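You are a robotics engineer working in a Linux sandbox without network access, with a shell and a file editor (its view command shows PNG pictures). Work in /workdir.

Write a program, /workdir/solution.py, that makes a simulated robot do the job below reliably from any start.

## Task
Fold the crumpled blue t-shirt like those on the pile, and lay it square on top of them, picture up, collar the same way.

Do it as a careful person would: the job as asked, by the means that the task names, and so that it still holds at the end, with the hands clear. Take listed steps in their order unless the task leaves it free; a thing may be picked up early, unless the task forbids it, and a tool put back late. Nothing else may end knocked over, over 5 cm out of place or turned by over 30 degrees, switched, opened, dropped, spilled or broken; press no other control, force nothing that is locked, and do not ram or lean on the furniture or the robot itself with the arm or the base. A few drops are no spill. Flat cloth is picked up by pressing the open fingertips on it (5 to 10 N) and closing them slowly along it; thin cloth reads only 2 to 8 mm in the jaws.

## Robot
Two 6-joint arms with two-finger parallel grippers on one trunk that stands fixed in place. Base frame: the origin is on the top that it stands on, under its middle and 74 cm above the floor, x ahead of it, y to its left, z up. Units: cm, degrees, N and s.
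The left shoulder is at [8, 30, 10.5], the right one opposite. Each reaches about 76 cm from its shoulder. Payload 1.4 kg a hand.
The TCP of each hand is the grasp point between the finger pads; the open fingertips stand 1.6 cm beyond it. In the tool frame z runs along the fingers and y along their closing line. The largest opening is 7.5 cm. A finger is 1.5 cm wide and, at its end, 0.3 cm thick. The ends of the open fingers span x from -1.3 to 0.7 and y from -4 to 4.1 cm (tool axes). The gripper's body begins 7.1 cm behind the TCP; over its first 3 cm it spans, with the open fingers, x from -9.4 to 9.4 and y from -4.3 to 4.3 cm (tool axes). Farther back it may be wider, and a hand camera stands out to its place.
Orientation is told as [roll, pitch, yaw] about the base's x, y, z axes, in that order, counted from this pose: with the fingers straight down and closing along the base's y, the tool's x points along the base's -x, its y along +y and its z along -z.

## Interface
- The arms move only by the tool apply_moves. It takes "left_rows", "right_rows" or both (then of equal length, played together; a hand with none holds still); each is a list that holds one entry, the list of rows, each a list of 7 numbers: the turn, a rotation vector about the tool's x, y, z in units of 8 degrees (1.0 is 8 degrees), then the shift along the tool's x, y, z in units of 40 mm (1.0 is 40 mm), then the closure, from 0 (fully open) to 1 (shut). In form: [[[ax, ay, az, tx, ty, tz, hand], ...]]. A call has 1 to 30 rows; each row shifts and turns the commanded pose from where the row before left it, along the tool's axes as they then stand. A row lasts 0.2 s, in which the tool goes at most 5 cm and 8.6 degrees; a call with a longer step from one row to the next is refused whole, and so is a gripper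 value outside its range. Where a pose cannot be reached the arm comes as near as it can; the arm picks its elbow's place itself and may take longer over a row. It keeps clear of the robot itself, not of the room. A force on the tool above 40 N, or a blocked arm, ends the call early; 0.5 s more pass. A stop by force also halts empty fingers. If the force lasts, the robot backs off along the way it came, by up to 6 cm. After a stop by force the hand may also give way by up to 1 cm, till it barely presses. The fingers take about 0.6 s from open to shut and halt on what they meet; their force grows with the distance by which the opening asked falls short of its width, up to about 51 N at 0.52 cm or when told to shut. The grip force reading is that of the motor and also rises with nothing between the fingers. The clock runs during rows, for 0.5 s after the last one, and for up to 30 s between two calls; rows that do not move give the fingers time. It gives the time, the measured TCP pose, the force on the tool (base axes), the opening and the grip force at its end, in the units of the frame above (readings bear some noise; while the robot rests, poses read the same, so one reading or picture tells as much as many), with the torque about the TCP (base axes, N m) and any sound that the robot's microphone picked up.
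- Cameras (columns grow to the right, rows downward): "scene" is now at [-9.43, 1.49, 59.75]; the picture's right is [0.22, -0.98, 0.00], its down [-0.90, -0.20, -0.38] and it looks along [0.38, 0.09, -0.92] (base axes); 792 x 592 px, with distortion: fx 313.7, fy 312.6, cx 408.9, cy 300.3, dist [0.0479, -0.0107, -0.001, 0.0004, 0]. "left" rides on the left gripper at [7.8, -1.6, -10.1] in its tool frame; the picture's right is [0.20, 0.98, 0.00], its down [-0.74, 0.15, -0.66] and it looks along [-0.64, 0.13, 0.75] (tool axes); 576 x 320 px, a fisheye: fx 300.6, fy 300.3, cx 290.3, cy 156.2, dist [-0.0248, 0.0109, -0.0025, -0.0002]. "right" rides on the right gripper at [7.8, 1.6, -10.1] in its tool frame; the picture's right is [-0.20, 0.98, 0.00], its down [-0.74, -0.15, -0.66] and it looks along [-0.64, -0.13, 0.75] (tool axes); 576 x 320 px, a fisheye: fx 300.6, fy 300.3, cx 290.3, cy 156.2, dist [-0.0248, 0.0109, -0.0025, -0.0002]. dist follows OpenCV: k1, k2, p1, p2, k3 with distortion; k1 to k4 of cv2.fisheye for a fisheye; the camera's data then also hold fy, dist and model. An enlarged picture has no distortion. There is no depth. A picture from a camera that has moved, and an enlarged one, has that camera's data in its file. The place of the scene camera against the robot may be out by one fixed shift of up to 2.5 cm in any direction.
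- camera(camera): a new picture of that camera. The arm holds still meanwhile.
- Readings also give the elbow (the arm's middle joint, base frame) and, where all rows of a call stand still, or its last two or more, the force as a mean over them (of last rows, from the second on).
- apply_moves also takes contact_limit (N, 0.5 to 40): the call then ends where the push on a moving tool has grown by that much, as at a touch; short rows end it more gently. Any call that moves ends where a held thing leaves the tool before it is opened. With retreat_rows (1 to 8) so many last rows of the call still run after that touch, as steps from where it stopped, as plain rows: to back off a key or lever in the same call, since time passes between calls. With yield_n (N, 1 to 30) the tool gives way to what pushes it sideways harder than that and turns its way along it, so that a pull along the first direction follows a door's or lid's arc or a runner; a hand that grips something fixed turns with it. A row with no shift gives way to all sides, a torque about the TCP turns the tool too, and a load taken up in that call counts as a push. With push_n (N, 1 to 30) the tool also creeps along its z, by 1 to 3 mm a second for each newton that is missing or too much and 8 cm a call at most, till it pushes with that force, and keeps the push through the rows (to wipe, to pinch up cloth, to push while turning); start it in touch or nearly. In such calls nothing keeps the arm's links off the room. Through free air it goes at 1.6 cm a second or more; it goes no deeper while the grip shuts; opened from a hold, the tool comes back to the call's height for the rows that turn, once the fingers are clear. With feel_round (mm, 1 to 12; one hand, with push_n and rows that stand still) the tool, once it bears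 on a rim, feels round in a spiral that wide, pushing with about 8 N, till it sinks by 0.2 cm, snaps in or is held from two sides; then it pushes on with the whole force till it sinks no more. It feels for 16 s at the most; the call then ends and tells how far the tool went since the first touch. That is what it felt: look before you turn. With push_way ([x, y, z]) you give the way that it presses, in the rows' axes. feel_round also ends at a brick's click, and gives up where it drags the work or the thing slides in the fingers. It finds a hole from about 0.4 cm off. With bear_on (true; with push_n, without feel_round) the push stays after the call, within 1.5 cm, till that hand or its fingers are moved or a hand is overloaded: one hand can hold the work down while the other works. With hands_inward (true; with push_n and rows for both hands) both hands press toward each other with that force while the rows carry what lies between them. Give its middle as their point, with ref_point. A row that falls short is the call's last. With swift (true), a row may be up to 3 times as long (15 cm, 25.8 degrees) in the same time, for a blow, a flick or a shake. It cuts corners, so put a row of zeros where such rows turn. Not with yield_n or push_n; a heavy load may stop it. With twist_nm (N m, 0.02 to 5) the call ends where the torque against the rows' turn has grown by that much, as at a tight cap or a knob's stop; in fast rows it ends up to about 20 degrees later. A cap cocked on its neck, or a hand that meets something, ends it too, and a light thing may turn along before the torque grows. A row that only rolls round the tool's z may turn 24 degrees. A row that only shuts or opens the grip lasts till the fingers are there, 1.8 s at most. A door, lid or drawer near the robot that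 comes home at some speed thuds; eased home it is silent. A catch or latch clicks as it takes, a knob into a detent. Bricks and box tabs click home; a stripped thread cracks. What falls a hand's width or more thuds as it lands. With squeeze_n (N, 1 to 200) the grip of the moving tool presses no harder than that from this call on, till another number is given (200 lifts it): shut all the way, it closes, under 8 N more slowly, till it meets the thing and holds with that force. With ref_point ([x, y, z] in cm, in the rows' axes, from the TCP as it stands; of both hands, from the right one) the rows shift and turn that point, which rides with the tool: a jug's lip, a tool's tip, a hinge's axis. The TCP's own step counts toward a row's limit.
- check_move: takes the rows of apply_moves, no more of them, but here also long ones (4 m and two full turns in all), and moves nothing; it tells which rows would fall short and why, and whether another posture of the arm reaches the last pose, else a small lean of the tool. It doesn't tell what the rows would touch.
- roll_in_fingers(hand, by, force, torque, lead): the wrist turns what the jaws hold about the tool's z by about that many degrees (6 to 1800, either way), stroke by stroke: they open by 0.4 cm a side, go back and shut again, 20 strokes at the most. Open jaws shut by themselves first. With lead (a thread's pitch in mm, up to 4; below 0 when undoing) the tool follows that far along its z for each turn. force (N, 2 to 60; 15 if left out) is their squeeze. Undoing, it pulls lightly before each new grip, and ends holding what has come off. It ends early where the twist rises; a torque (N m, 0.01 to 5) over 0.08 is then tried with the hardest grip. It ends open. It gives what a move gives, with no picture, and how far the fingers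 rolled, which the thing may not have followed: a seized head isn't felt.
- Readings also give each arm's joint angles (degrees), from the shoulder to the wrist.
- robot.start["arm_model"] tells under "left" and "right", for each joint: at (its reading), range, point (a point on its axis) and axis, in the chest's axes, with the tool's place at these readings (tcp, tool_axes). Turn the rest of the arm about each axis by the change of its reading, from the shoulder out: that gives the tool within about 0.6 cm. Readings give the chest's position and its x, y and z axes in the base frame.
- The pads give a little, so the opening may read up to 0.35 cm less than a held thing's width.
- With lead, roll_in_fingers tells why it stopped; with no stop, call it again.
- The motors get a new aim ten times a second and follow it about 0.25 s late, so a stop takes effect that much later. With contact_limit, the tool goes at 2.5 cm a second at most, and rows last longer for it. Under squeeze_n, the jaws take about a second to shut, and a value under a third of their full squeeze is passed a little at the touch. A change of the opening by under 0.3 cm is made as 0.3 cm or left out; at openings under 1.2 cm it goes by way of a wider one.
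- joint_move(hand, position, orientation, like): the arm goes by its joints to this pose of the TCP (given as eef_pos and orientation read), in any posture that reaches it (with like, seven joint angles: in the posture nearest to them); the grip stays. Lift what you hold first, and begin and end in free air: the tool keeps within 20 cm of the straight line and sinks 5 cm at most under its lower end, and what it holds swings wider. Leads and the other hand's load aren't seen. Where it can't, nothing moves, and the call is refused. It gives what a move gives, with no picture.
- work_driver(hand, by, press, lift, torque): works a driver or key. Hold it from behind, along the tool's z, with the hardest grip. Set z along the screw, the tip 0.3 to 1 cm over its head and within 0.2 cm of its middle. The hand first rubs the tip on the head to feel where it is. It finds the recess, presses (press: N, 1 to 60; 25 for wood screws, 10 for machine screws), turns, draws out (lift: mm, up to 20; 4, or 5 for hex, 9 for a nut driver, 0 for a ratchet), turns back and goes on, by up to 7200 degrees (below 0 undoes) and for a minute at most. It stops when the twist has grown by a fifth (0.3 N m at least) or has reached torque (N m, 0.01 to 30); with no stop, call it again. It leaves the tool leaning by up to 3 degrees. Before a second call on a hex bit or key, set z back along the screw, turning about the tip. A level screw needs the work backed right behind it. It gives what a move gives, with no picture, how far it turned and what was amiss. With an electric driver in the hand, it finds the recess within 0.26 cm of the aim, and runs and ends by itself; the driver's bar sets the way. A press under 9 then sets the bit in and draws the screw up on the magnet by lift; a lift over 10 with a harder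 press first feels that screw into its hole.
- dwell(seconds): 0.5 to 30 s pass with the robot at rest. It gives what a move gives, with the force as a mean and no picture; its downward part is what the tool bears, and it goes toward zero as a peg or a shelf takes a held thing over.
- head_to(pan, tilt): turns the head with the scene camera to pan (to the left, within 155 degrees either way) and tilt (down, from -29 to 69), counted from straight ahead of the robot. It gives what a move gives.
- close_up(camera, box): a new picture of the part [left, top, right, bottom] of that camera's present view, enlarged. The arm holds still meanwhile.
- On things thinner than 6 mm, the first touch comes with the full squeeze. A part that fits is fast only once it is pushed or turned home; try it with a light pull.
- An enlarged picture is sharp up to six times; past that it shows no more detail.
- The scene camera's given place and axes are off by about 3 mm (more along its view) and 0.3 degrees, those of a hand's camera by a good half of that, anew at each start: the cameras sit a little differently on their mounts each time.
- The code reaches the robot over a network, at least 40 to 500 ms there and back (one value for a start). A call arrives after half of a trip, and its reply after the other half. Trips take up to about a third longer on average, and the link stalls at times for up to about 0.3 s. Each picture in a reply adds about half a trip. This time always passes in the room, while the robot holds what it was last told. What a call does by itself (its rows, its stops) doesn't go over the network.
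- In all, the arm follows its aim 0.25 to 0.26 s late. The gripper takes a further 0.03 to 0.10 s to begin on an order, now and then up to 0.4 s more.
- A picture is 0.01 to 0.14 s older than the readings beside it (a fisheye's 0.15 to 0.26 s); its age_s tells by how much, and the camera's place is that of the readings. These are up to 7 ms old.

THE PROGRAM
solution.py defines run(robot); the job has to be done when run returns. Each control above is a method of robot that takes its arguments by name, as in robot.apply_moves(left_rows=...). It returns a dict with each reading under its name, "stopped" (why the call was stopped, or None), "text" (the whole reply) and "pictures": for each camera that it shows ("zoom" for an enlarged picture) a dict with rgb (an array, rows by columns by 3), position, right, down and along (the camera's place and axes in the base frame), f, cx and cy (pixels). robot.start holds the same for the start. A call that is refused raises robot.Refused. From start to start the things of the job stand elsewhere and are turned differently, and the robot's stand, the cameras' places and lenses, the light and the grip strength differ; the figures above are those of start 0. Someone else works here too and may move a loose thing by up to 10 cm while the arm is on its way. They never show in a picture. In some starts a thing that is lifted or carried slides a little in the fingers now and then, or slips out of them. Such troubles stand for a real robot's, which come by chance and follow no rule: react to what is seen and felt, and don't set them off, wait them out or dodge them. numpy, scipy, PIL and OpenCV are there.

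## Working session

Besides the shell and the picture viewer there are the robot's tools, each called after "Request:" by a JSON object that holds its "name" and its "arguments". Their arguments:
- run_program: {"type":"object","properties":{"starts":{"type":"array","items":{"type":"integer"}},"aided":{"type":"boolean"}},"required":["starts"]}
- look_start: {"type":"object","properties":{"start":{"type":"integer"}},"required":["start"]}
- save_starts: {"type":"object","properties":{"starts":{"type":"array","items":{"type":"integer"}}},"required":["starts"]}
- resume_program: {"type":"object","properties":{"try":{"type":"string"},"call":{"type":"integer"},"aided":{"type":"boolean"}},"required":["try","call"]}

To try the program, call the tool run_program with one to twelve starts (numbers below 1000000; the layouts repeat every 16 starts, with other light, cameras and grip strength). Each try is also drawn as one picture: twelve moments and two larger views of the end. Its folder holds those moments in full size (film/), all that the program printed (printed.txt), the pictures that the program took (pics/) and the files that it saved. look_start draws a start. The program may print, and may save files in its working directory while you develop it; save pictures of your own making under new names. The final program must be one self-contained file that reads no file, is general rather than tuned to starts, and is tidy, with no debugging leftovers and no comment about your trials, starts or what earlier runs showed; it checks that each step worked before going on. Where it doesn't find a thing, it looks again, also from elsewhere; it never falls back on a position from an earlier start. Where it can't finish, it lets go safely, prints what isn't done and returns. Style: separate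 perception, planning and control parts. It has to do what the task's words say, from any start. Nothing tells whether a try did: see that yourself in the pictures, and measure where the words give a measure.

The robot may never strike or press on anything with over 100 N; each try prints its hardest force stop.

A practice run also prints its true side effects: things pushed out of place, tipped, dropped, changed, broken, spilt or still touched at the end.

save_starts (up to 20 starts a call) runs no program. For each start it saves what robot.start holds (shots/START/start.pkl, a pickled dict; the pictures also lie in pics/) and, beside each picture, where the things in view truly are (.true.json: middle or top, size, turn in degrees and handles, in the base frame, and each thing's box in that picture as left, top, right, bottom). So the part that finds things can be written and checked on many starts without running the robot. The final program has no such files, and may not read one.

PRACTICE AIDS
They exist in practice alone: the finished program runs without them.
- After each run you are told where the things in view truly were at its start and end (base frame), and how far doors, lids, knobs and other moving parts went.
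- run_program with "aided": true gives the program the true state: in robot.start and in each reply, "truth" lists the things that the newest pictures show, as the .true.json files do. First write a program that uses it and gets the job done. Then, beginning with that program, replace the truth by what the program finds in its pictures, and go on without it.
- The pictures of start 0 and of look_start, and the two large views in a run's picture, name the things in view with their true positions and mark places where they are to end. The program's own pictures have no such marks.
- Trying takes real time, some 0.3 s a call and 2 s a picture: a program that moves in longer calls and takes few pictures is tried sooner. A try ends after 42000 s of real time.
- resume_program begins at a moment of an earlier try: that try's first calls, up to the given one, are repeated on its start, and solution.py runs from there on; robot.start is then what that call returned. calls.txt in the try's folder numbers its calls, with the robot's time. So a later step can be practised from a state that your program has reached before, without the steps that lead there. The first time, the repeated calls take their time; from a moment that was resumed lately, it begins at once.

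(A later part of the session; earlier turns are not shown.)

```bash
cd /workdir; cat src/d_steps.py
```

```text
# ======================================================================
# Planning: where to take the cloth and how to lay it
# ======================================================================

class CreasePlanner:
    """Chooses grasps and the way points of each laying. It moves nothing."""

    EDGE_GAP, PILE_GAP = 1.5, 3.9
    TUCK_ATTITUDES = {True: {"left": (-197, 0, 8), "right": (-10, 0, -20)}, False: {"left": (-180, 0, -10), "right": (15, 0, 10)}}
    TUCK_PATHS = {True: ((30.5, 33), (25.5, 21.5), (9, 4.5), (4.5, 2.0), (0.5, 1.2)), False: ((14, 15.5), (6.5, 4.6), (3, 2.0), (-1.0, 1.2))}
    WAIST_ATTITUDES = {"left": (0, -10, 0), "right": (0, 42, 0)}
    HALVING_PATH = (9, 16.8), (2, 17.2), (-4.5, 15.6), (-10.5, 11), (-14.5, 5.5), (-17, 2.5)
    TAUT = 0.8

    def __init__(self, motion):
        self.motion, self.room, self.failed = motion, motion.room, []

    def crowding(self, points, margin, gap):
        """How badly cloth at these places would hang over the table's edge or lie on the pile."""
        return (shortfall(self.room.table.margin(points), margin) + shortfall(self.room.pile.distance(points), gap)).sum(-1)

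    def grasp(self, side, xy, yaw, turn=180.0):
        """The cost and the grasp at xy that is easiest with this yaw, or with it turned by multiples of turn."""
        azimuth = self.motion.azimuth(side, xy)
        yaws = azimuth + wrap(yaw + turn * np.arange(round(360 / turn)) - azimuth)
        poses = np.array([[*xy, self.room.floor(xy), a, lean, 0, 1] for a in yaws for lean in (0, -20, 20, 40)])
        costs = self.motion.trouble({side: poses}) + ((poses[:, 3] - azimuth) / 120) ** 2 + np.abs(poses[:, 4]) / 200
        return costs.min() + shortfall(self.room.table.margin(xy), 2.5), (xy, poses[costs.argmin(), 3:6])

    def best_grasp(self, side, sight, merit, depth=2.6):
        """The grasp behind the point of the outline that has the most merit, is in reach and has not just failed."""
        merit = np.where(sight.free, merit, -np.inf)
        for _ in range(40):
            index = merit.argmax()
            xy = sight.inside(index, depth)
            cost, grasp = self.grasp(side, xy, heading(xy - sight.outline.points[index]))
            if cost < 1.5 and np.isfinite(merit[index]) and all(norm(xy - place) > 2 for place in self.failed):
                return grasp
            merit[norm(sight.outline.points - sight.outline.points[index]) < 1.5] = -np.inf
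        raise Setback(f"no edge of the shirt is in reach of the {side} hand")

    def loose_end(self, sight, laid_out):
        """A hand and its grasp on a sleeve's end, or on the near end of a laid-out hem. The red side belongs in the right hand."""
        offsets = sight.outline.points - sight.centre
        if laid_out:
            side = "right" if sight.print.stripes else "left"
            return side, self.best_grasp(side, sight, offsets @ unit(-135))
        stitched = ndimage.uniform_filter1d(np.minimum(sight.outline.stitch, 0.06), 44, mode="wrap")
        return "right", self.best_grasp("right", sight, stitched + 0.0008 * norm(offsets))

    def off_pile(self):
        """The hand that reaches the shirt on the pile best, and its grasp."""
        pile = self.room.pile
        options = [(*self.grasp(side, xy, pile.up, 90), side) for side in SIDES for xy in pile.centre + [[0, 0], [-4, 4], [4, 4]] @ pile.axes.T]
        cost, grasp, side = min(options, key=lambda option: option[0] + 3 * any(norm(option[1][0] - place) < 2 for place in self.failed))
        return side, grasp

    def tail(self, side, sight, held):
        """The grasp on the end that is farthest from the held place."""
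        return self.best_grasp(side, sight, norm(sight.outline.points - held))

    @staticmethod
    def depth(sight, ends):
        """How far each point of the outline lies beyond the line between the ends that the shirt was laid by."""
        return np.where(sight.free, (sight.outline.points - ends["right"]) @ unit(heading(ends["left"] - ends["right"]) - 90), 0)

    def apex_merit(self, sight, ends, keeper):
        """Is largest at the corner of the lower edge that is farthest from the keeper's end."""
        depth = self.depth(sight, ends)
        lower = np.minimum(depth - 0.7 * depth.max(), 0)
        return norm(sight.outline.points - ends[keeper]) + 0.5 * depth + 4 * lower + sight.outline.bend(2.0) / 30

    def keeper(self, sight, ends):
        """The hand whose end is to be kept, while the other one takes a corner of the lower edge."""
        return max(SIDES, key=lambda side: self.apex_merit(sight, ends, side).max())

    def apex(self, sight, ends, held):
        """The grasps on the keeper's end, unless that is still held, and on the corner that is farthest from it."""
        keeper = held[0] if held else self.keeper(sight, ends)
        grasps = {OTHER[keeper]: self.best_grasp(OTHER[keeper], sight, self.apex_merit(sight, ends, keeper))}
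        if not held:
            offsets, outward = sight.outline.points - ends[keeper], unit(heading(ends[keeper] - ends[OTHER[keeper]]))
            grasps[keeper] = self.best_grasp(keeper, sight, offsets @ outward - 0.5 * norm(offsets))
        return grasps

    def hem_grasps(self, hem):
        """Both hands' grasps on the hem's corners; None where they are out of reach."""
        along = (hem[1] - hem[0]) / norm(hem[1] - hem[0])
        inward = turn2(90) @ along
        right, left = sorted([hem[0] + 2.5 * along + 2.3 * inward, hem[1] - 2.5 * along + 2.3 * inward], key=lambda xy: xy[1])
        normal = heading(left - right) - 90
        options = {"right": self.grasp("right", right, normal + 25, 360), "left": self.grasp("left", left, normal - 25, 360)}
        return None if max(cost for cost, _ in options.values()) > 1.5 else {side: option[1] for side, option in options.items()}

    @staticmethod
    def pair(stations, span, attitudes):
        """Way points for two hands so far apart, from stations (middle, z, heading from the right hand to the left)."""
        return {side: [goal(middle + sign * span / 2 * unit(line), z, np.add(attitudes[side], [line, 0, 0])) for middle, z, line in stations]
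                for side, sign in (("left", 1), ("right", -1))}

    def trail(self, side, place):
        """One hand lets the shirt hang, and then draws it out across the table."""
        sign = 1 if side == "right" else -1
        marks = np.array([[9, 19 * sign], [0, -21 * sign]])
        lane = min((np.array(shift, float) for shift in itertools.product(range(19, 26), range(0, 5))),
                   key=lambda shift: self.crowding(shift + marks, 4, 1) + ((shift - [24, 0]) ** 2) @ [0.05, 0.1])
        way = [goal(lane + [dx, sign * y], z, (sign * 60, 30, 0))
               for dx, y, z in ((0, 8, 38.5), (0, 18.5, 51.5), (0, 18.5, 43.5), (-1, -15.5, 6.5), (-1, -19.5, 2.1))]
        return {side: [goal(place[:2], max(place[2], self.room.floor(place[:2]) + 13.5))] + way[:2]}, {side: way[2:]}

    def lane(self):
        """Where along y the hem of a hanging shirt has the most room in front of the robot."""
        return min(np.arange(-6.0, 8.0, 0.5), key=lambda y: self.crowding(np.array([[30.5, y - 16], [30.5, y + 16]]), 6, 4) + y * y / 20)

    def hang(self, places):
        """Both hands lift the shirt clear of the table."""
        span, middle = norm(places["left"] - places["right"]), (places["left"] + places["right"]) / 2
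        line = 90 + wrap(heading(places["left"] - places["right"]) - 90)
        return self.pair([(middle, 12.5, line), (np.array([37.5, self.lane()]), 41, 90)], span, {"left": (-115, 20, 0), "right": (-65, 20, 0)})

    def show_tail(self, span, lower):
        """Lays the lower part of a hanging shirt flat, the farther out the lower the hands start, and gathers the rest behind it."""
        y, hanging, aside = self.lane(), {"left": (-115, 10, 0), "right": (-65, 10, 0)}, {"left": (-95, 8, -15), "right": (-85, 8, 15)}
        ways = [self.pair([(np.array([x, y]), z, 90)], min(span, most), attitudes) for x, z, most, attitudes in (
            (37.5, 38 - lower, 50, hanging), (14.3, 14.5 - lower, 38, hanging), (13, 8 - lower / 2, 35, aside), (13.5, 2.5, 35, aside))]
        return {side: [way[side][0] for way in ways] for side in SIDES}

    def spread(self, places):
        """Lets the shirt hang by its hem, turns it, and lays it flat with the collar to the left."""
        span, middle = norm(places["left"] - places["right"]), (places["left"] + places["right"]) / 2
        line = 90 + wrap(heading(places["left"] - places["right"]) - 90)
        marks = np.array([[6.8, 2], [6.8, 41], [16, 41]])
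        corner = min((np.array(xy, float) for xy in itertools.product(range(13, 19), range(-25, -15))),
                     key=lambda xy: self.crowding(xy + marks, 5, 1) + ((xy - [16, -19]) ** 2).sum() / 10)
        end, attitudes = corner + [HALF_WIDTH, 1.0], {"left": (-115, 0, 0), "right": (-65, 0, 0)}
        hang = self.pair([(middle, 16.5, line), (np.array([32, 4]), 47, 70), (end + [0, 42], 47, 0)], span, attitudes)
        lay = self.pair([(end + [0, 42], 43, 0), (end + [0, 3], 4.6, 0), (end, 1.8, 0)], span, attitudes)
        return hang, lay

    def fold_grasps(self, line, first):
        """The grasps on a fold line: the right hand at the hem, clear of the table's edge, the left one at the shoulder, clear of the pile."""
        up, inset = heading(line[1] - line[0]), np.arange(0, 4.1, 0.25)[:, None]
        hem, shoulder = line[0] + inset * unit(up), line[1] - inset * unit(up)
        hem = hem[np.argmin(shortfall(self.room.table.margin(hem), self.EDGE_GAP) + 0.01 * inset[:, 0])]
        shoulder = shoulder[np.argmin(shortfall(self.room.pile.distance(shoulder), self.PILE_GAP) + 0.01 * inset[:, 0])]
        options = {side: self.grasp(side, xy, up + self.TUCK_ATTITUDES[first][side][0], 360) for side, xy in (("right", hem), ("left", shoulder))}
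        if max(cost for cost, _ in options.values()) > 3.5 or self.room.pile.distance(shoulder) < self.PILE_GAP - 1:
            return None
        return {side: option[1] for side, option in options.items()}

    def strip_place(self, span, width):
        """Where the first fold of a strip leaves the most room for the second one: its middle and its heading."""
        bases = np.array([model.base for model in self.motion.models.values()])

        def cost(place):
            middle, up = np.array(place[:2]), place[2]
            *near, hem, shoulder = middle + (np.array([[0, -0.5], [0, 0.5], [1, -0.5], [0.9, 0.5]]) * [width, span]) @ turn2(up - 90).T
            cramped = shortfall(norm(np.array(near)[:, None] - bases), 14.5).sum() + 2 * shortfall(np.array(near)[:, 0], 14).sum()
            tight = 2 * shortfall(self.room.table.margin(hem), self.EDGE_GAP + 0.5) + shortfall(self.room.pile.distance(shoulder), self.PILE_GAP + 0.5)
            return cramped + tight + (middle - [16.5, 1.5]) ** 2 @ [0.05, 0.1] + (up - 90) ** 2 / 30

        *middle, up = min(itertools.product(np.arange(11, 20, 0.5), np.arange(-4, 8, 0.5), (87, 90, 93)), key=cost)
        return np.array(middle), up

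    def tuck(self, places, width, first):
        """Lifts a fold line in over the shirt till its side hangs, and lays it outward so that the side ends up underneath.

        Also gives the shift by which the opening hands leave the fold, where the robot leaves room for it."""
        span, middle = norm(places["left"] - places["right"]), (places["left"] + places["right"]) / 2
        line = heading(places["left"] - places["right"])
        edge, up = self.strip_place(span, width) if first else (middle, line)
        inward, attitudes = unit(up + (-90 if first else 90)), self.TUCK_ATTITUDES[first]
        stations = [(edge + s * inward, z, up) for s, z in self.TUCK_PATHS[first]]
        halfway = 0.6 * middle + 0.4 * stations[0][0], 0.6 * stations[0][1], line
        lay = self.pair(stations[1:], span + self.TAUT, attitudes)
        away = np.clip(lay["left"][-1][0] - 14.5, 0, 1.5) if first else 0.0
        return self.pair([halfway, stations[0]], span, attitudes), lay, -away * inward

    def waist_grasps(self, strip):
        """Both hands' grasps on the line along which a strip is folded in half."""
        across = (strip.width / 2 - 2.2) * unit(strip.up - 90)
        places = {"left": strip.waist + across, "right": strip.waist - across}
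        return {side: (places[side], np.add(self.WAIST_ATTITUDES[side], [strip.up - 90, 0, 0])) for side in SIDES}

    def halve(self, strip):
        """Lifts a strip by its waist and rolls it over its hem, which stays on the table, till the lower half lies underneath.

        The packet comes to lie so far out that a slanted hand fits between it and the robot, but still on the table."""
        path, out, up = np.multiply(self.HALVING_PATH, strip.length / 41.6), unit(strip.up - 90), unit(strip.up)
        middle, shifts = strip.waist + np.clip(25.5 - strip.waist[0], 0, 3.5) * out, np.arange(0, 4.1, 0.25)
        corners = middle + strip.width / 2 * out + (shifts[:, None] + path[-1, 0] - 1.5) * up
        middle = middle + shifts[np.argmin(shortfall(self.room.table.margin(corners), 0.5) + 0.05 * shifts)] * up
        way = self.pair([(middle + s * up, z, strip.up - 90) for s, z in path], strip.width - 4.4 + self.TAUT, self.WAIST_ATTITUDES)
        return {side: way[side][:1] for side in SIDES}, {side: way[side][1:] for side in SIDES}


class StackPlanner:
    """Plans how a folded packet gets onto the pile. It moves nothing."""

    LAYING_SHIFT = np.array([1.2, 0.5])

    def __init__(self, motion):
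        self.motion, self.room = motion, motion.room

    @staticmethod
    def clamp_attitude(side, up, slant):
        """A hand at one side of a packet, closing across it, with the fingers slanted toward its middle."""
        return (up - 180, 15, -slant) if side == "left" else (up, 10, -slant)

    def station(self, centre, up, place, z, slants):
        """Both hands' goals at this place (across, along) on either side of a packet."""
        return {side: goal(centre + turn2(up - 90) @ [sign * place[0], place[1]], z, self.clamp_attitude(side, up, slant))
                for side, sign, slant in zip(SIDES, (1, -1), slants)}

    @staticmethod
    def bite(packet, misses):
        """Where the fingertips are to hold all layers of a packet, from its middle: at its sides, short of the hem and the shoulders."""
        length = packet.size[1]
        along = min(length - 2.5, NECK_LEVEL - HEM_LEVEL - length) - 4.2 - length / 2
        return np.array([min(5.0, packet.size[0] / 2 - 3.2), along]) - misses * np.array([0.6, 1.5])

    def clamps(self, packet, bite):
        """For each hand: where its fingertips are to meet, its attitude, and how far behind that place the bare table begins."""
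        beside = packet.outline[np.abs(packet.outline[:, 1] - bite[1]) < 2, 0]
        return {side: (packet.centre + turn2(packet.up - 90) @ [sign * bite[0], bite[1]], self.clamp_attitude(side, packet.up, slant),
                       np.clip((sign * beside).max() + gap - bite[0], 5.8, 8.5))
                for side, sign, slant, gap in (("left", 1, 22, 0.8), ("right", -1, 28, 1.6))}

    def stack(self, packet, bite):
        """Lifts a packet by its open end, and lays it on the pile from the fold on."""
        pile, drop, hold = self.room.pile, packet.size[1] / 2 + bite[1], bite + [1.45, 0]
        centre, up = pile.centre + pile.axes @ self.LAYING_SHIFT, packet.up + wrap(pile.up - packet.up)
        lift = [self.station(packet.centre, packet.up, hold + [0, s], z, slants) for s, z, slants in ((-3, 10, (15, 45)), (-8, drop + 5.5, (5, 45)))]
        carry, *lay = [self.station(centre, up, hold + [0, s], pile.height + z, slants) for s, z, slants in (
            (3.5 - drop, drop + 2, (-10, 55)), (5 - drop, drop - 2, (0, 50)), (-3.5, 5.5, (8, 48)), (0, 1.5, (20, 45)))]
        return [{side: [stop[side] for stop in part] for side in SIDES} for part in (lift, [carry], lay)]

    def strokes(self):
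        """Way points (over, down, out) at which the shut fingers smooth the top of the pile toward its sides, collar first."""
        pile = self.room.pile
        attitudes = {"left": (wrap(pile.up - 178), 28, 5), "right": (pile.up + 2, 12, -45)}
        return [{side: [goal(pile.centre + pile.axes @ [sign * across, along], pile.height + z, attitudes[side], 0.0)
                        for across, z in ((4.0, 8.0), (4.0, 0.3), (6.3, 0.3))] for side, sign in zip(SIDES, (1, -1))}
                for along in (2.0, -3.0, -7.5)]

    def pile_is_handy(self):
        """Whether the pile leaves room for the folding, and the hands can lay a packet on it without bending far."""
        pile = self.room.pile
        wished = {side: np.r_[point[:6], 1] for side, point in self.station(pile.centre, pile.up, (6.5, 4.0), pile.height + 1.5, (20, 45)).items()}
        settled = self.motion.settle(wished, wished, CLEARANCES[0])
        bend = max(norm(settled[side] - wished[side]) for side in SIDES)
        log("   handy", self.motion.trouble(settled), bend)  # DEV
        return norm(pile.centre - (24, 0)) > 25 and self.motion.trouble(settled) < 3 and bend < 45


class PushPlanner:
    """Plans the pushes with a fingertip on its foot that slide the pile to a goal. It moves nothing.

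    Places and directions are complex numbers here. The pushes are told in the pile's frame, with 1 toward its collar."""

    HANDY_PLACE = np.array([54.0, 17.0]), 126.0
    GYRATION, REACH, LOST = 8.5, 71.5, 30.0
    CELL = np.array([2.0, 2.0, 6.0])

    def __init__(self, motion, centre, up):
        self.motion, self.room = motion, motion.room
        quarter, offset, self.length = np.array(list(itertools.product(range(4), (-6, -3, 0, 3, 6), (3, 6, 11)))).T
        lever = FOLDED_SIZE[1 - quarter % 2] / 2 - 1j * offset
        growth = np.exp(self.length * abs(lever) / (abs(lever) ** 2 + self.GYRATION ** 2))
        self.way, self.contact = 1j ** quarter, -lever * 1j ** quarter
        self.turn = 2 * np.arctan(np.tan(np.angle(lever) / 2) * growth) - np.angle(lever)
        self.goal = np.r_[centre, up]
        self.low = np.minimum(self.goal, self.state()) - 6 * self.CELL
        states = self.low + self.CELL * np.moveaxis(np.indices(((np.abs(self.goal - self.state()) / self.CELL) + 13).astype(int)), 0, -1)
        self.costs, outcomes = self.stopping(states), self.outcomes(states)
        for _ in range(10):
            self.costs = ndimage.gaussian_filter(np.minimum(self.stopping(states), self.expected(*outcomes).min(-1)), 0.6)

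    def state(self):
        return np.r_[self.room.pile.centre, self.goal[2] + wrap(self.room.pile.up - self.goal[2])]

    def error(self, states):
        """Under 1 where the pile is near enough to its goal."""
        return np.maximum(norm(states[..., :2] - self.goal[:2]) / 4, np.abs(states[..., 2] - self.goal[2]) / 18)

    def stopping(self, states):
        return np.clip(11 * (self.error(states) - 0.52), 0, self.LOST)

    def pushes(self, states):
        """Where each push begins, its direction, and how hard it is for each arm: under 1 if it can be made."""
        collars = np.exp(1j * np.radians(states[..., 2:]))
        tips, ways = states[..., :1] + 1j * states[..., 1:2] + collars * self.contact, collars * self.way
        arms = np.array([tips - complex(*model.base) for model in self.motion.models.values()])
        farthest = np.maximum(abs(arms + self.length * ways), abs(arms - 3 * ways))
        return tips, ways, np.maximum(farthest / self.REACH, abs(np.angle(ways / arms, True)) / 105)

    def outcomes(self, states):
        """The state after each push, and whether it is possible and leaves the pile on the table."""
        tips, ways, efforts = self.pushes(states)
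        ups = np.radians(states[..., 2:]) + self.turn
        places = tips + self.length * ways - np.exp(1j * ups) * self.contact
        after = np.stack([places.real, places.imag, np.degrees(ups)], -1)
        return after, (efforts.min(0) < 1) & (self.room.table.margin(after[..., :2]) > 13)

    def expected(self, after, possible):
        """The cost of each push and of those that are likely to follow."""
        cells = np.moveaxis((after - self.low) / self.CELL, -1, 0)
        return np.where(possible, 1 + ndimage.map_coordinates(self.costs, cells, order=1, cval=self.LOST), self.LOST)

    def push(self):
        """A hand and its way points for the next push: down beside the pile, forward, and back up. None if no push helps."""
        costs = self.expected(*self.outcomes(self.state()))
        if costs.min() >= self.stopping(self.state()):
            return None
        tip, way, efforts = (values[..., costs.argmin()] for values in self.pushes(self.state()))
        side, length = SIDES[efforts.argmin()], self.length[costs.argmin()]

        def point(travel, rise):
            xy = np.array([(tip + travel * way).real, (tip + travel * way).imag])
            azimuth = self.motion.azimuth(side, xy)
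            aside = wrap(np.angle(way, True) - azimuth)
            return goal(xy, self.motion.sag(side, xy) + rise, (azimuth + V["yaw"] * aside, V["lean"], V["tilt"] * unit(aside)[1]), 0.0)

        log("   push", side, np.array([self.contact[costs.argmin()].real, self.contact[costs.argmin()].imag]), self.way[costs.argmin()].round(), length, np.degrees(self.turn[costs.argmin()]).round(), costs.min().round(1))  # DEV
        return side, [point(-3.5, 12), point(-3.5, V["z"])], [point(length + 0.5, V["z"])], [point(length - 4, 1), point(length - 5, 12)]
```

```bash
cd /workdir; cat src/g_job.py
```

```text
# ======================================================================
# Control: the job
# ======================================================================

class Job:
    """Looks at the shirt, does the step that its state calls for, and looks again."""

    AREA = (0, -42), (88, 52)
    VIEWS = (0, 58), (8, 64), (-8, 54)
    STRIP_WIDTH = 17.4
    FULL_TRAIL = 39.0
    THICK = 0.62
    BOTH_LAYERS = 0.255
    ALL_LAYERS = 0.55
    WAIST_CREEP = {"left": (0.0, 0.0), "right": (0.3, 0.2)}
    LAST_RESTART, LAST_STEP = 1100.0, 1700.0

    def __init__(self, robot):
        self.eye, self.room = Eye(robot), Room()
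        motion = MotionPlanner(robot.start, self.room)
        self.hands, self.steps, self.stacking = Hands(robot, motion), CreasePlanner(motion), StackPlanner(motion)
        self.stage, self.ends, self.undone = "heap", None, ["the shirt is not folded and on the pile"]
        self.regrasps = self.swaps = self.misses = 0
        self.hangings = dict.fromkeys(SIDES, 0)

    def survey(self):
        """Finds the camera's true place, the table and the pile. Returns whether it did."""
        self.hands.park()
        for pose in self.VIEWS:
            self.eye.aim(*pose)
            if self.eye.calibrate():
                picture = self.eye.shoot(*self.AREA)
                self.room.table = self.room.table or Table(picture)
                self.room.pile = find_pile(TopView(picture, self.room.table, *self.AREA, 5, 0.0))
                if self.room.pile:
                    log("   pile", self.room.pile.centre, self.room.pile.up, self.room.pile.height, self.room.pile.misfit)  # DEV
                    return True
        return False

    def slide_pile(self, centre, up):
        """Slides the pile, push by push, to this place and heading. Returns whether it is then seen there."""
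        if not self.survey():
            return False
        planner = PushPlanner(self.hands.planner, centre, up)
        for _ in range(12):
            push = planner.push()
            if push is None:
                break
            side, approach, forward, leave = push
            with contextlib.suppress(Setback):
                self.hands.move({side: approach}, speed=18)
                self.room.pile = None
                self.hands.move({side: forward}, speed=7)
                self.hands.move({side: leave}, speed=12)
            if not self.survey():
                return False
        return planner.error(planner.state()) < 1

    def shirt_in(self, view):
        return next(iter(view.patches(view.cloth & ~self.room.pile.hides(view.xy, 0.8), 50)), None)

    def look(self):
        """Finds the pile again, and the shirt on the table; if need be, from other poses of the head."""
        for attempt, pose in enumerate(self.VIEWS):
            if attempt:
                self.eye.aim(*pose)
            view = TopView(self.eye.shoot(*self.AREA), self.room.table, *self.AREA, 5, 0.0)
            self.room.pile = find_pile(view, self.room.pile) or self.room.pile
            cloth = self.shirt_in(view)
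            if cloth is not None:
                low, high = view.xy[cloth].min(0) - 3, view.xy[cloth].max(0) + 3
                view = TopView(self.eye.shoot(low, high), self.room.table, low, high, 10, 0.4)
                cloth = self.shirt_in(view)
            if cloth is not None:
                sight = Sight(view, cloth, self.room)
                keep(self, sight)  # DEV
                return sight
        raise Setback("the shirt is not in view")

    def places(self):
        return {side: self.hands.pose[side][:2] for side in SIDES}

    def held(self):
        return [side for side in SIDES if self.hands.holds(side)]

    def let_go(self, sides=SIDES, away=(0.0, 0.0)):
        self.hands.release(sides, away=away)
        self.hands.park(sides)

    def take(self, grasps, width, thinnest=None, thickest=2.5):
        """Pinches the cloth and returns the places held. Where that fails, the hands let go and avoid these places next time."""
        try:
            places = self.hands.pinch(grasps, width, thinnest or {})
            if max(self.hands.width(side) for side in grasps) > thickest:
                raise Setback("the fingers caught too many layers")
        except Setback:
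            self.steps.failed += [xy for xy, _ in grasps.values()]
            self.hands.release(list(grasps))
            raise
        self.steps.failed.clear()
        self.hangings.update(dict.fromkeys(grasps, 0))
        return places

    def draw_out(self, side):
        """Draws the shirt out by the held end and takes the opposite end. A poor hold is then given up for the new one."""
        self.stage, self.regrasps = "heap", 0
        hang, lay = self.steps.trail(side, self.hands.pose[side])
        self.hands.move(hang, rest=3)
        self.hands.confirm([side])
        self.hands.move(lay, speed=18)
        self.hands.confirm([side])
        sight, held = self.look(), self.places()[side]
        grasp = self.steps.tail(OTHER[side], sight, held)
        mark(self, "tail", {OTHER[side]: grasp})  # DEV
        log("   trail", norm(sight.outline.points - held).max(), norm(grasp[0] - held))  # DEV
        self.take({OTHER[side]: grasp}, 3.2)
        poor = norm(sight.outline.points - held).max() < self.FULL_TRAIL or self.hands.width(side) > self.THICK
        self.swaps = (self.swaps + 1) % 3 if poor else 0
        if self.swaps:
            self.let_go([side])

    def show_tail(self, lower):
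        """Lets the shirt hang between the hands, lays it so that its lower edge shows, and looks at it."""
        self.hands.move(self.steps.hang(self.places()), speed=20)
        self.hands.stretch(44.0)
        self.hands.confirm()
        self.hands.move(self.steps.show_tail(norm(self.places()["left"] - self.places()["right"]), lower), speed=16)
        self.hands.confirm()
        return self.look()

    def hang_out(self):
        """Shows the lower edge. If that is the hem, both hands let go for it; else one hand does, for a better hold."""
        self.stage, sight = "heap", self.show_tail(0)
        hem = sight.hem(whole=False)
        if hem is not None and hem[:, 0].min() < 21.5:
            mark(self, "again", {})  # DEV
            sight = self.show_tail(min(25.5 - hem[:, 0].min(), 6))
            hem = sight.hem(whole=False)
        ends, self.regrasps = self.places(), self.regrasps + 1
        self.hangings = {side: count + 1 for side, count in self.hangings.items()}
        fruitless = [side for side in SIDES if self.hangings[side] >= 3][:1]
        mark(self, "held" if hem is None else "heldhem", {})  # DEV
        log("   depth", self.steps.depth(sight, ends).max(), hem)  # DEV
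        if hem is not None:
            self.let_go()
        elif self.steps.depth(sight, ends).max() > 11 and self.regrasps < 5:
            self.let_go(fruitless or [OTHER[self.steps.keeper(sight, ends)]])
        else:
            return self.let_go(fruitless or [max(SIDES, key=self.hands.width)])
        self.ends = ends

    def spread(self, grasps):
        hang, lay = self.steps.spread(self.take(grasps, 3.2))
        self.hands.move(hang, speed=18, rest=3)
        self.hands.confirm()
        self.hands.move(lay, speed=15)
        self.stage, self.misses = "laid out", 0
        self.let_go()

    def tuck(self, grasps, first):
        places = self.take(grasps, 4.6, {"right": self.BOTH_LAYERS})
        hang, lay, away = self.steps.tuck(places, self.STRIP_WIDTH, first)
        self.hands.move(hang, speed=14, rest=2)
        self.hands.confirm()
        self.hands.move(lay, speed=10)
        self.let_go(away=away)

    def halve(self, strip):
        grasps = self.steps.waist_grasps(strip)
        mark(self, "strip", grasps)  # DEV
        self.take({side: (xy - self.WAIST_CREEP[side], attitude) for side, (xy, attitude) in grasps.items()}, 7.0, dict.fromkeys(SIDES, self.BOTH_LAYERS))
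        lift, roll = self.steps.halve(strip)
        self.hands.move(lift, speed=12, slack=(14, 11, 24), clearances=CLEARANCES[1:])
        self.hands.confirm()
        self.hands.move(roll, speed=10, slack=(14, 11, 24), clearances=CLEARANCES[1:])
        self.hands.release(width=3.0)
        self.hands.move({side: [goal(xy - back * unit(strip.up), self.hands.pose[side][2] + rise) for back, rise in ((0.6, 1.8), (4, 3.5))]
                         for side, xy in self.places().items()}, speed=10)
        self.hands.park()

    def clamp(self, packet, bite):
        """Takes the packet by its sides. Where the hands miss some of its layers, they let go again."""
        clamps = self.stacking.clamps(packet, bite)
        mark(self, "packet", clamps)  # DEV
        self.misses += 1
        try:
            self.hands.clamp(clamps)
            if min(self.hands.width(side) for side in SIDES) < self.ALL_LAYERS:
                raise Setback("the fingers missed some layers of the packet")
        except Setback:
            self.hands.unclamp()
            raise

    def stack(self, packet):
        """Lays the packet on the pile and smooths it."""
        bite = self.stacking.bite(packet, self.misses)
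        self.clamp(packet, bite)
        lift, carry, lay = self.stacking.stack(packet, bite)
        self.hands.move(lift, speed=12, rest=2)
        self.hands.confirm()
        self.hands.move(carry, speed=16, rest=3)
        self.hands.confirm()
        self.hands.move(lay, speed=11, rest=2)
        self.stage = "stacked"
        self.hands.unclamp()
        self.hands.move({side: [goal(z=self.room.pile.height + 9)] for side in SIDES}, speed=12)
        for ways in self.stacking.strokes():
            self.hands.stroke(ways)
        self.hands.move({side: [goal(z=self.room.pile.height + 13)] for side in SIDES})
        self.hands.park()

    def review(self):
        """Checks the shirt on the pile. One that does not lie well within the limits is taken off again, while there is time to fold it anew."""
        pile = self.room.pile
        low, high = pile.centre - 22, pile.centre + 22
        self.eye.shoot(*self.AREA)  # DEV
        stacked = Stacked(TopView(self.eye.shoot(low, high), self.room.table, low, high, 10, pile.height + FOLDED_HEIGHT), pile)
        keep(self, None); mark(self, "review", {}); log("   fault", stacked.fault(0.7), vars(stacked), vars(stacked.print)); inspect(self)  # DEV
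        time_used = self.hands.reading["t"] / self.LAST_RESTART
        if time_used < 1 and stacked.fault(0.7 + 0.3 * time_used ** 2):
            side, grasp = self.steps.off_pile()
            mark(self, "off", {side: grasp})  # DEV
            self.take({side: grasp}, 3.5)
            self.stage = "heap"
        else:
            self.stage, fault = "over", stacked.fault(1.0)
            self.undone = [f"the shirt is on the pile, but {fault}"] if fault else []

    def fold(self, sight):
        """Does the next step of the folding, if the shirt lies well for one. Returns whether it did."""
        figure = Figure(sight)
        strip = figure.strip(self.STRIP_WIDTH)
        if strip:
            self.halve(strip)
            return True
        packet = figure.near is None and self.misses < 2 and figure.packet()
        if packet:
            self.stack(packet)
            return True
        line = figure.fold_line()
        grasps = line and self.steps.fold_grasps(line, figure.near is None)
        if grasps:
            mark(self, "tuck", grasps)  # DEV
            self.tuck(grasps, figure.near is None)
        return bool(grasps)

    def advance(self):
        """Does the one step that the hands' holds and the shirt's look call for."""
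        held, ends, self.ends = self.held(), self.ends, None
        if len(held) == 2:
            return self.hang_out()
        if held and not ends:
            return self.draw_out(held[0])
        if self.stage == "stacked":
            return self.review()
        sight = self.look()
        if not held and sight.print.whole and self.fold(sight):
            return
        hem = sight.hem()
        grasps = hem is not None and not self.steps.failed and self.steps.hem_grasps(hem)
        if grasps:
            mark(self, "hem", grasps)  # DEV
            return self.let_go(held) if held else self.spread(grasps)
        if ends:
            grasps = self.steps.apex(sight, ends, held)
            mark(self, "apex", grasps)  # DEV
            return self.take(grasps, 3.2)
        side, grasp = self.steps.loose_end(sight, self.stage == "laid out")
        mark(self, "loose", {side: grasp})  # DEV
        self.take({side: grasp}, 3.5, thickest=2.5 if self.steps.failed or self.stage != "heap" else self.THICK)

    def recover(self, again):
        """After a setback the empty hands go out of the way; after two in a row, both hands put down what they hold."""
        held = self.held() if again else []
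        if held:
            self.hands.lower(held)
        sides = [side for side in SIDES if again or self.stage == "stacked" or not self.hands.holds(side)]
        if sides:
            self.let_go(sides)

    def work(self):
        setbacks = 0
        while self.stage != "over" and self.hands.reading["t"] < self.LAST_STEP and setbacks < 8:
            if enough(self): mark(self, "end", {}); return  # DEV
            try:
                if setbacks:
                    self.recover(setbacks > 1)
                self.advance()
                setbacks = 0
            except Setback as setback:
                log("SETBACK", setback)  # DEV
                setbacks += 1
        if self.stage != "over":
            with contextlib.suppress(Setback):
                self.recover(True)

    def do(self):
        """Does the whole job. A pile that stands badly is slid to a handy place for the while."""
        if not self.survey():
            return self.undone.append("the pile of folded shirts was not found")
        home = self.room.pile
        if self.stacking.pile_is_handy():
            return self.work()
        if self.slide_pile(*PushPlanner.HANDY_PLACE):
            self.work()
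        if not self.slide_pile(home.centre, home.up):
            self.undone.append("the pile was not seen back in its place")


def run(robot):
    job = Job(robot)
    restore(job)  # DEV
    try:
        job.do()
    except Setback as setback:
        job.undone.append(str(setback))
    print(f"Not done: {'; '.join(job.undone)}." if job.undone else "Done: the shirt lies folded on the pile.")
```

```bash
cd /workdir; cat src/a_head.py src/b_view.py
```

```text
import contextlib
import itertools
import re
from collections import namedtuple

import cv2
import numpy as np
from scipy import ndimage, optimize, spatial
from scipy.spatial.transform import Rotation

SIDES = ("left", "right")
OTHER = {"left": "right", "right": "left"}


def unit(degrees):
    a = np.radians(degrees)
    return np.stack([np.cos(a), np.sin(a)], -1)


def heading(v):
    return np.degrees(np.arctan2(v[..., 1], v[..., 0]))


def wrap(degrees, period=360.0):
    return (degrees + period / 2) % period - period / 2


def norm(v):
    return np.linalg.norm(v, axis=-1)


def turn2(degrees):
    c, s = unit(degrees)
    return np.array([[c, -s], [s, c]])


def segment_distance(p, a, b):
    ab = b - a
    t = np.clip(((p - a) * ab).sum(-1) / ((ab * ab).sum(-1) + 1e-9), 0, 1)
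    return norm(p - a - t[..., None] * ab)


# ======================================================================
# Perception: pictures, table and pile
# ======================================================================

PRINT_SIZE = np.array([12.4, 8.3])
PRINT_HUES = ((355, 12), (47, 12), (135, 30), (322, 18), (21, 12))
FOLDED_SIZE = np.array([18.9, 22.9])
FOLDED_HEIGHT = 2.1
ROUNDED_EDGE = 1.3


def project(picture, points):
    offset = points - picture["position"]
    depth = np.maximum(offset @ picture["along"], 1e-3)
    return np.stack([picture["cx"] + picture["f"] * (offset @ picture["right"]) / depth,
                     picture["cy"] + picture["f"] * (offset @ picture["down"]) / depth], -1)


def raised(xy, z):
    return np.concatenate([xy, np.full(np.shape(xy)[:-1] + (1,), z)], -1)


def sample(image, index):
    return ndimage.map_coordinates(image, np.moveaxis(index, -1, 0), order=1, mode="nearest")


def disc(radius):
    return cv2.getStructuringElement(cv2.MORPH_ELLIPSE, (2 * max(1, round(radius)) + 1,) * 2)


def morph(mask, operation, radius):
    return cv2.morphologyEx(mask.astype(np.uint8), operation, disc(radius)) > 0


def blobs(mask, least):
    """The connected parts of a mask that have so many pixels, the largest first."""
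    labels, _ = ndimage.label(mask)
    sizes = np.bincount(labels.ravel())
    return [labels == k for k in np.argsort(-sizes) if k and sizes[k] >= least]


def camera_shift(picture):
    """The error of the camera's given place, from the inner ends of the arms' foot plates."""
    grey = cv2.GaussianBlur(np.log(picture["rgb"].mean(2).astype(np.float32) + 20), (0, 0), 1.2)
    along, across = np.linspace(20.8, 24.5, 6), np.linspace(3.5, 8.5, 12)
    edge = [(2.5, y, 0.0, -1, 0) for y in along] + [(9.5, y, 0.4, 1, 0) for y in along] + [(x, 20.0, 0.0, 0, -1) for x in across]
    edge = np.vstack([edge, np.array(edge) * [1, -1, 1, 1, -1]])
    points, normals = edge[:, :3], raised(edge[:, 3:], 0.0)

    def contrast(shift, reach):
        outer, inner = (sample(grey, project(picture, points + k * reach * normals - shift[..., None, :])[..., ::-1]) for k in (1, -1))
        return np.minimum(outer - inner, 1.0).mean(-1)

    best = np.zeros(3)
    for span, reach in ((3.6, 0.35), (0.6, 0.1)):
        steps = np.linspace(-span, span, 25)
        shifts = best + np.stack(np.meshgrid(steps, steps, steps), -1).reshape(-1, 3)
        best = shifts[contrast(shifts, reach).argmax()]
    return best if contrast(best, 0.3) > 0.4 else None


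def rectify(picture, low, high, scale, z):
    """The picture as if taken from straight above the level z: the places of its pixels and their colours."""
    xy = np.asarray(low, float) + np.moveaxis(np.indices((np.subtract(high, low) * scale).astype(int)), 0, -1) / scale
    pixels = project(picture, raised(xy, z)).astype(np.float32)
    smooth = cv2.GaussianBlur(picture["rgb"].astype(np.float32), (0, 0), 0.7)
    return xy, cv2.remap(smooth, pixels[..., 0], pixels[..., 1], cv2.INTER_LINEAR)


class Table:
    """The colour of the table's top and its free edge."""

    LOW, HIGH = np.array([15.0, -40.0]), np.array([75.0, 38.0])

    def __init__(self, picture):
        xy, rgb = rectify(picture, self.LOW, self.HIGH, 4, 0.0)
        near = norm(xy - [15, 0]) < 22
        light = rgb.sum(-1) >= 0.72 * np.percentile(rgb[near].sum(-1), 95)
        self.white = np.median(rgb[near & light], 0)
        lightness = cv2.GaussianBlur((rgb / self.white).min(-1), (0, 0), 1.0)
        slope = np.stack(np.gradient(np.log(lightness + 0.1)), -1)
        rim = (norm(slope) > 0.03) & (ndimage.maximum_filter(lightness, 7) > 0.55) & (ndimage.minimum_filter(rgb.sum(-1), 9) > 0)
        points, outward, weight = xy[rim], heading(-slope[rim]), np.minimum(norm(slope[rim]), 0.15)

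        def longest(facing):
            chosen = np.abs(wrap(outward - facing)) < 12
            votes, offsets = np.histogram(points[chosen] @ unit(facing), np.arange(5, 90, 0.1), weights=weight[chosen])
            votes = ndimage.gaussian_filter1d(votes.astype(float), 3)
            return votes.max(), facing, offsets[votes.argmax()] + 0.05

        _, facing, offset = max(longest(facing) for facing in np.arange(-180, 180, 0.5))
        self.edge = np.r_[unit(facing), -offset]

    def margin(self, xy):
        """How far inside of the free edge these places are."""
        return -(xy @ self.edge[:2] + self.edge[2])


class TopView:
    """Colours, against the table's own, as seen from straight above. The first index runs along x, the second along y."""

    def __init__(self, picture, table, low, high, scale, z):
        self.low, self.scale, self.z, self.eye = np.array(low, float), scale, z, picture["position"]
        self.xy, rgb = rectify(picture, low, high, scale, z)
        self.colour = (rgb / table.white).astype(np.float32)
        self.hue, self.saturation, self.value = np.moveaxis(cv2.cvtColor(self.colour, cv2.COLOR_RGB2HSV), -1, 0)
        red, green, blue = np.moveaxis(cv2.GaussianBlur(self.colour, (0, 0), 0.08 * scale), -1, 0)
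        self.blue = morph((blue > 1.58 * red + 0.005) & (green > 1.22 * red) & (blue > 1.12 * green), cv2.MORPH_OPEN, 0.2 * scale)
        dyed = (self.saturation > 0.3) & (self.value > 0.25) & ~self.blue & (table.margin(self.xy) > 0.5)
        self.dyed = morph(dyed & (ndimage.distance_transform_edt(~self.blue) < 6 * scale), cv2.MORPH_OPEN, 0.3 * scale)
        bar = morph(self.dyed, cv2.MORPH_DILATE, 2 * scale) & morph(self.blue | self.dyed, cv2.MORPH_CLOSE, 1.2 * scale)
        self.cloth = ndimage.binary_fill_holes(self.blue | self.dyed | bar)

    def at(self, image, xy):
        return sample(image.astype(np.float32), (xy - self.low) * self.scale)

    def on_level(self, xy, z):
        """Where the things that show at xy stand, if they are at the height z."""
        return self.eye[:2] + (xy - self.eye[:2]) * (self.eye[2] - z) / (self.eye[2] - self.z)

    def patches(self, mask, area):
        return blobs(mask, area * self.scale ** 2)


class Print:
    """What shows of the picture on a shirt: five stripes, red at the left as the collar points up."""

    def __init__(self, view, cloth):
        stripes = [cloth & ~view.blue & (view.saturation > 0.25) & (view.value > 0.25) & (np.abs(wrap(view.hue - hue)) < reach)
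                   for hue, reach in PRINT_HUES]
        stripes = [morph(stripe, cv2.MORPH_OPEN, 0.2 * view.scale) for stripe in stripes]
        self.stripes = {k: view.xy[s].mean(0) for k, s in enumerate(stripes) if s.sum() > 1.5 * view.scale ** 2}
        self.up = self.centre = None
        self.whole = False
        if len(self.stripes) < 2:
            return
        self.up = float(heading(np.polyfit(list(self.stripes), np.array(list(self.stripes.values())), 1)[0])) + 90
        patch = blobs(morph(cloth & ~view.blue, cv2.MORPH_OPEN, 0.4 * view.scale), 0)
        if not patch:
            return
        points = view.xy[max(patch, key=lambda part: (part & np.any(stripes, 0)).sum())]
        self.centre, self.area = points.mean(0), len(points) / view.scale ** 2
        self.whole = len(self.stripes) >= 4 and self.area > 0.7 * PRINT_SIZE.prod()
        if self.whole:
            self.up += min(np.arange(-10, 10, 0.25), key=lambda a: self.extent(points, self.up + a).prod())
        self.size = self.extent(points, self.up)

    @staticmethod
    def extent(points, up):
        return np.ptp(np.percentile(points @ turn2(up - 90), [2, 98], axis=0), axis=0) / 0.96


class Pile:
    """The stack of folded shirts: the middle of its top, its height, and the heading of its collar.

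    Its height is the one at which its outline best fits the size of a folded shirt."""

    def __init__(self, view, cloth, picture):
        self.up, self.axes, fits = picture.up, turn2(picture.up - 90), []
        for height in FOLDED_HEIGHT * np.arange(1, 7):
            foot, top = (np.percentile(view.on_level(view.xy[cloth], z) @ self.axes, [0.3, 99.7], axis=0) for z in (0.5, height - 0.7))
            low, high = np.maximum(foot[0], top[0]), np.minimum(foot[1], top[1])
            fits.append((norm(high - low + 2 * ROUNDED_EDGE - FOLDED_SIZE), height, *(low + high) / 2))
        self.misfit, self.height, across, along = min(fits)
        self.print_centre = view.on_level(picture.centre, self.height)
        self.centre = self.axes @ [(across + self.print_centre @ self.axes[:, 0]) / 2, along]
        self.shadow = spatial.ConvexHull(view.on_level(view.xy[cloth], 0.0)).equations

    def distance(self, xy):
        """How far outside of the pile's foot these places are."""
        beyond = np.abs((xy - self.centre) @ self.axes) - FOLDED_SIZE / 2
        return norm(np.maximum(beyond, 0)) + np.minimum(beyond.max(-1), 0)

    def hides(self, xy, reach):
        """Whether the pile shows at these places of the table's top, or within reach of them."""
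        return (xy @ self.shadow[:, :2].T + self.shadow[:, 2]).max(-1) < reach


def find_pile(view, known=None):
    """The patch of cloth with a whole print that best fits the size of a folded shirt; near its last place, if that is known."""
    prints = [(cloth, Print(view, cloth)) for cloth in view.patches(view.cloth, 250)]
    piles = [Pile(view, cloth, picture) for cloth, picture in prints if picture.whole]
    piles = [pile for pile in piles if (pile.misfit < 1.5 and norm(pile.centre - known.centre) < 14 if known else pile.misfit < 3.0)]
    return min(piles, key=lambda pile: pile.misfit, default=None)


class Room:
    """What the arms have to keep clear of. A wall is reckoned with behind the table."""

    TABLE_DEPTH = 75.0

    def __init__(self):
        self.table = self.pile = None

    def floor(self, xy):
        if self.pile is None:
            return np.zeros(np.shape(xy)[:-1])
        return self.pile.height * np.clip(1 - self.pile.distance(xy) / 1.5, 0, 1)

    def wall_distance(self, xy):
        return self.TABLE_DEPTH - (self.table.margin(xy) if self.table else 0 * xy[..., 0])
```

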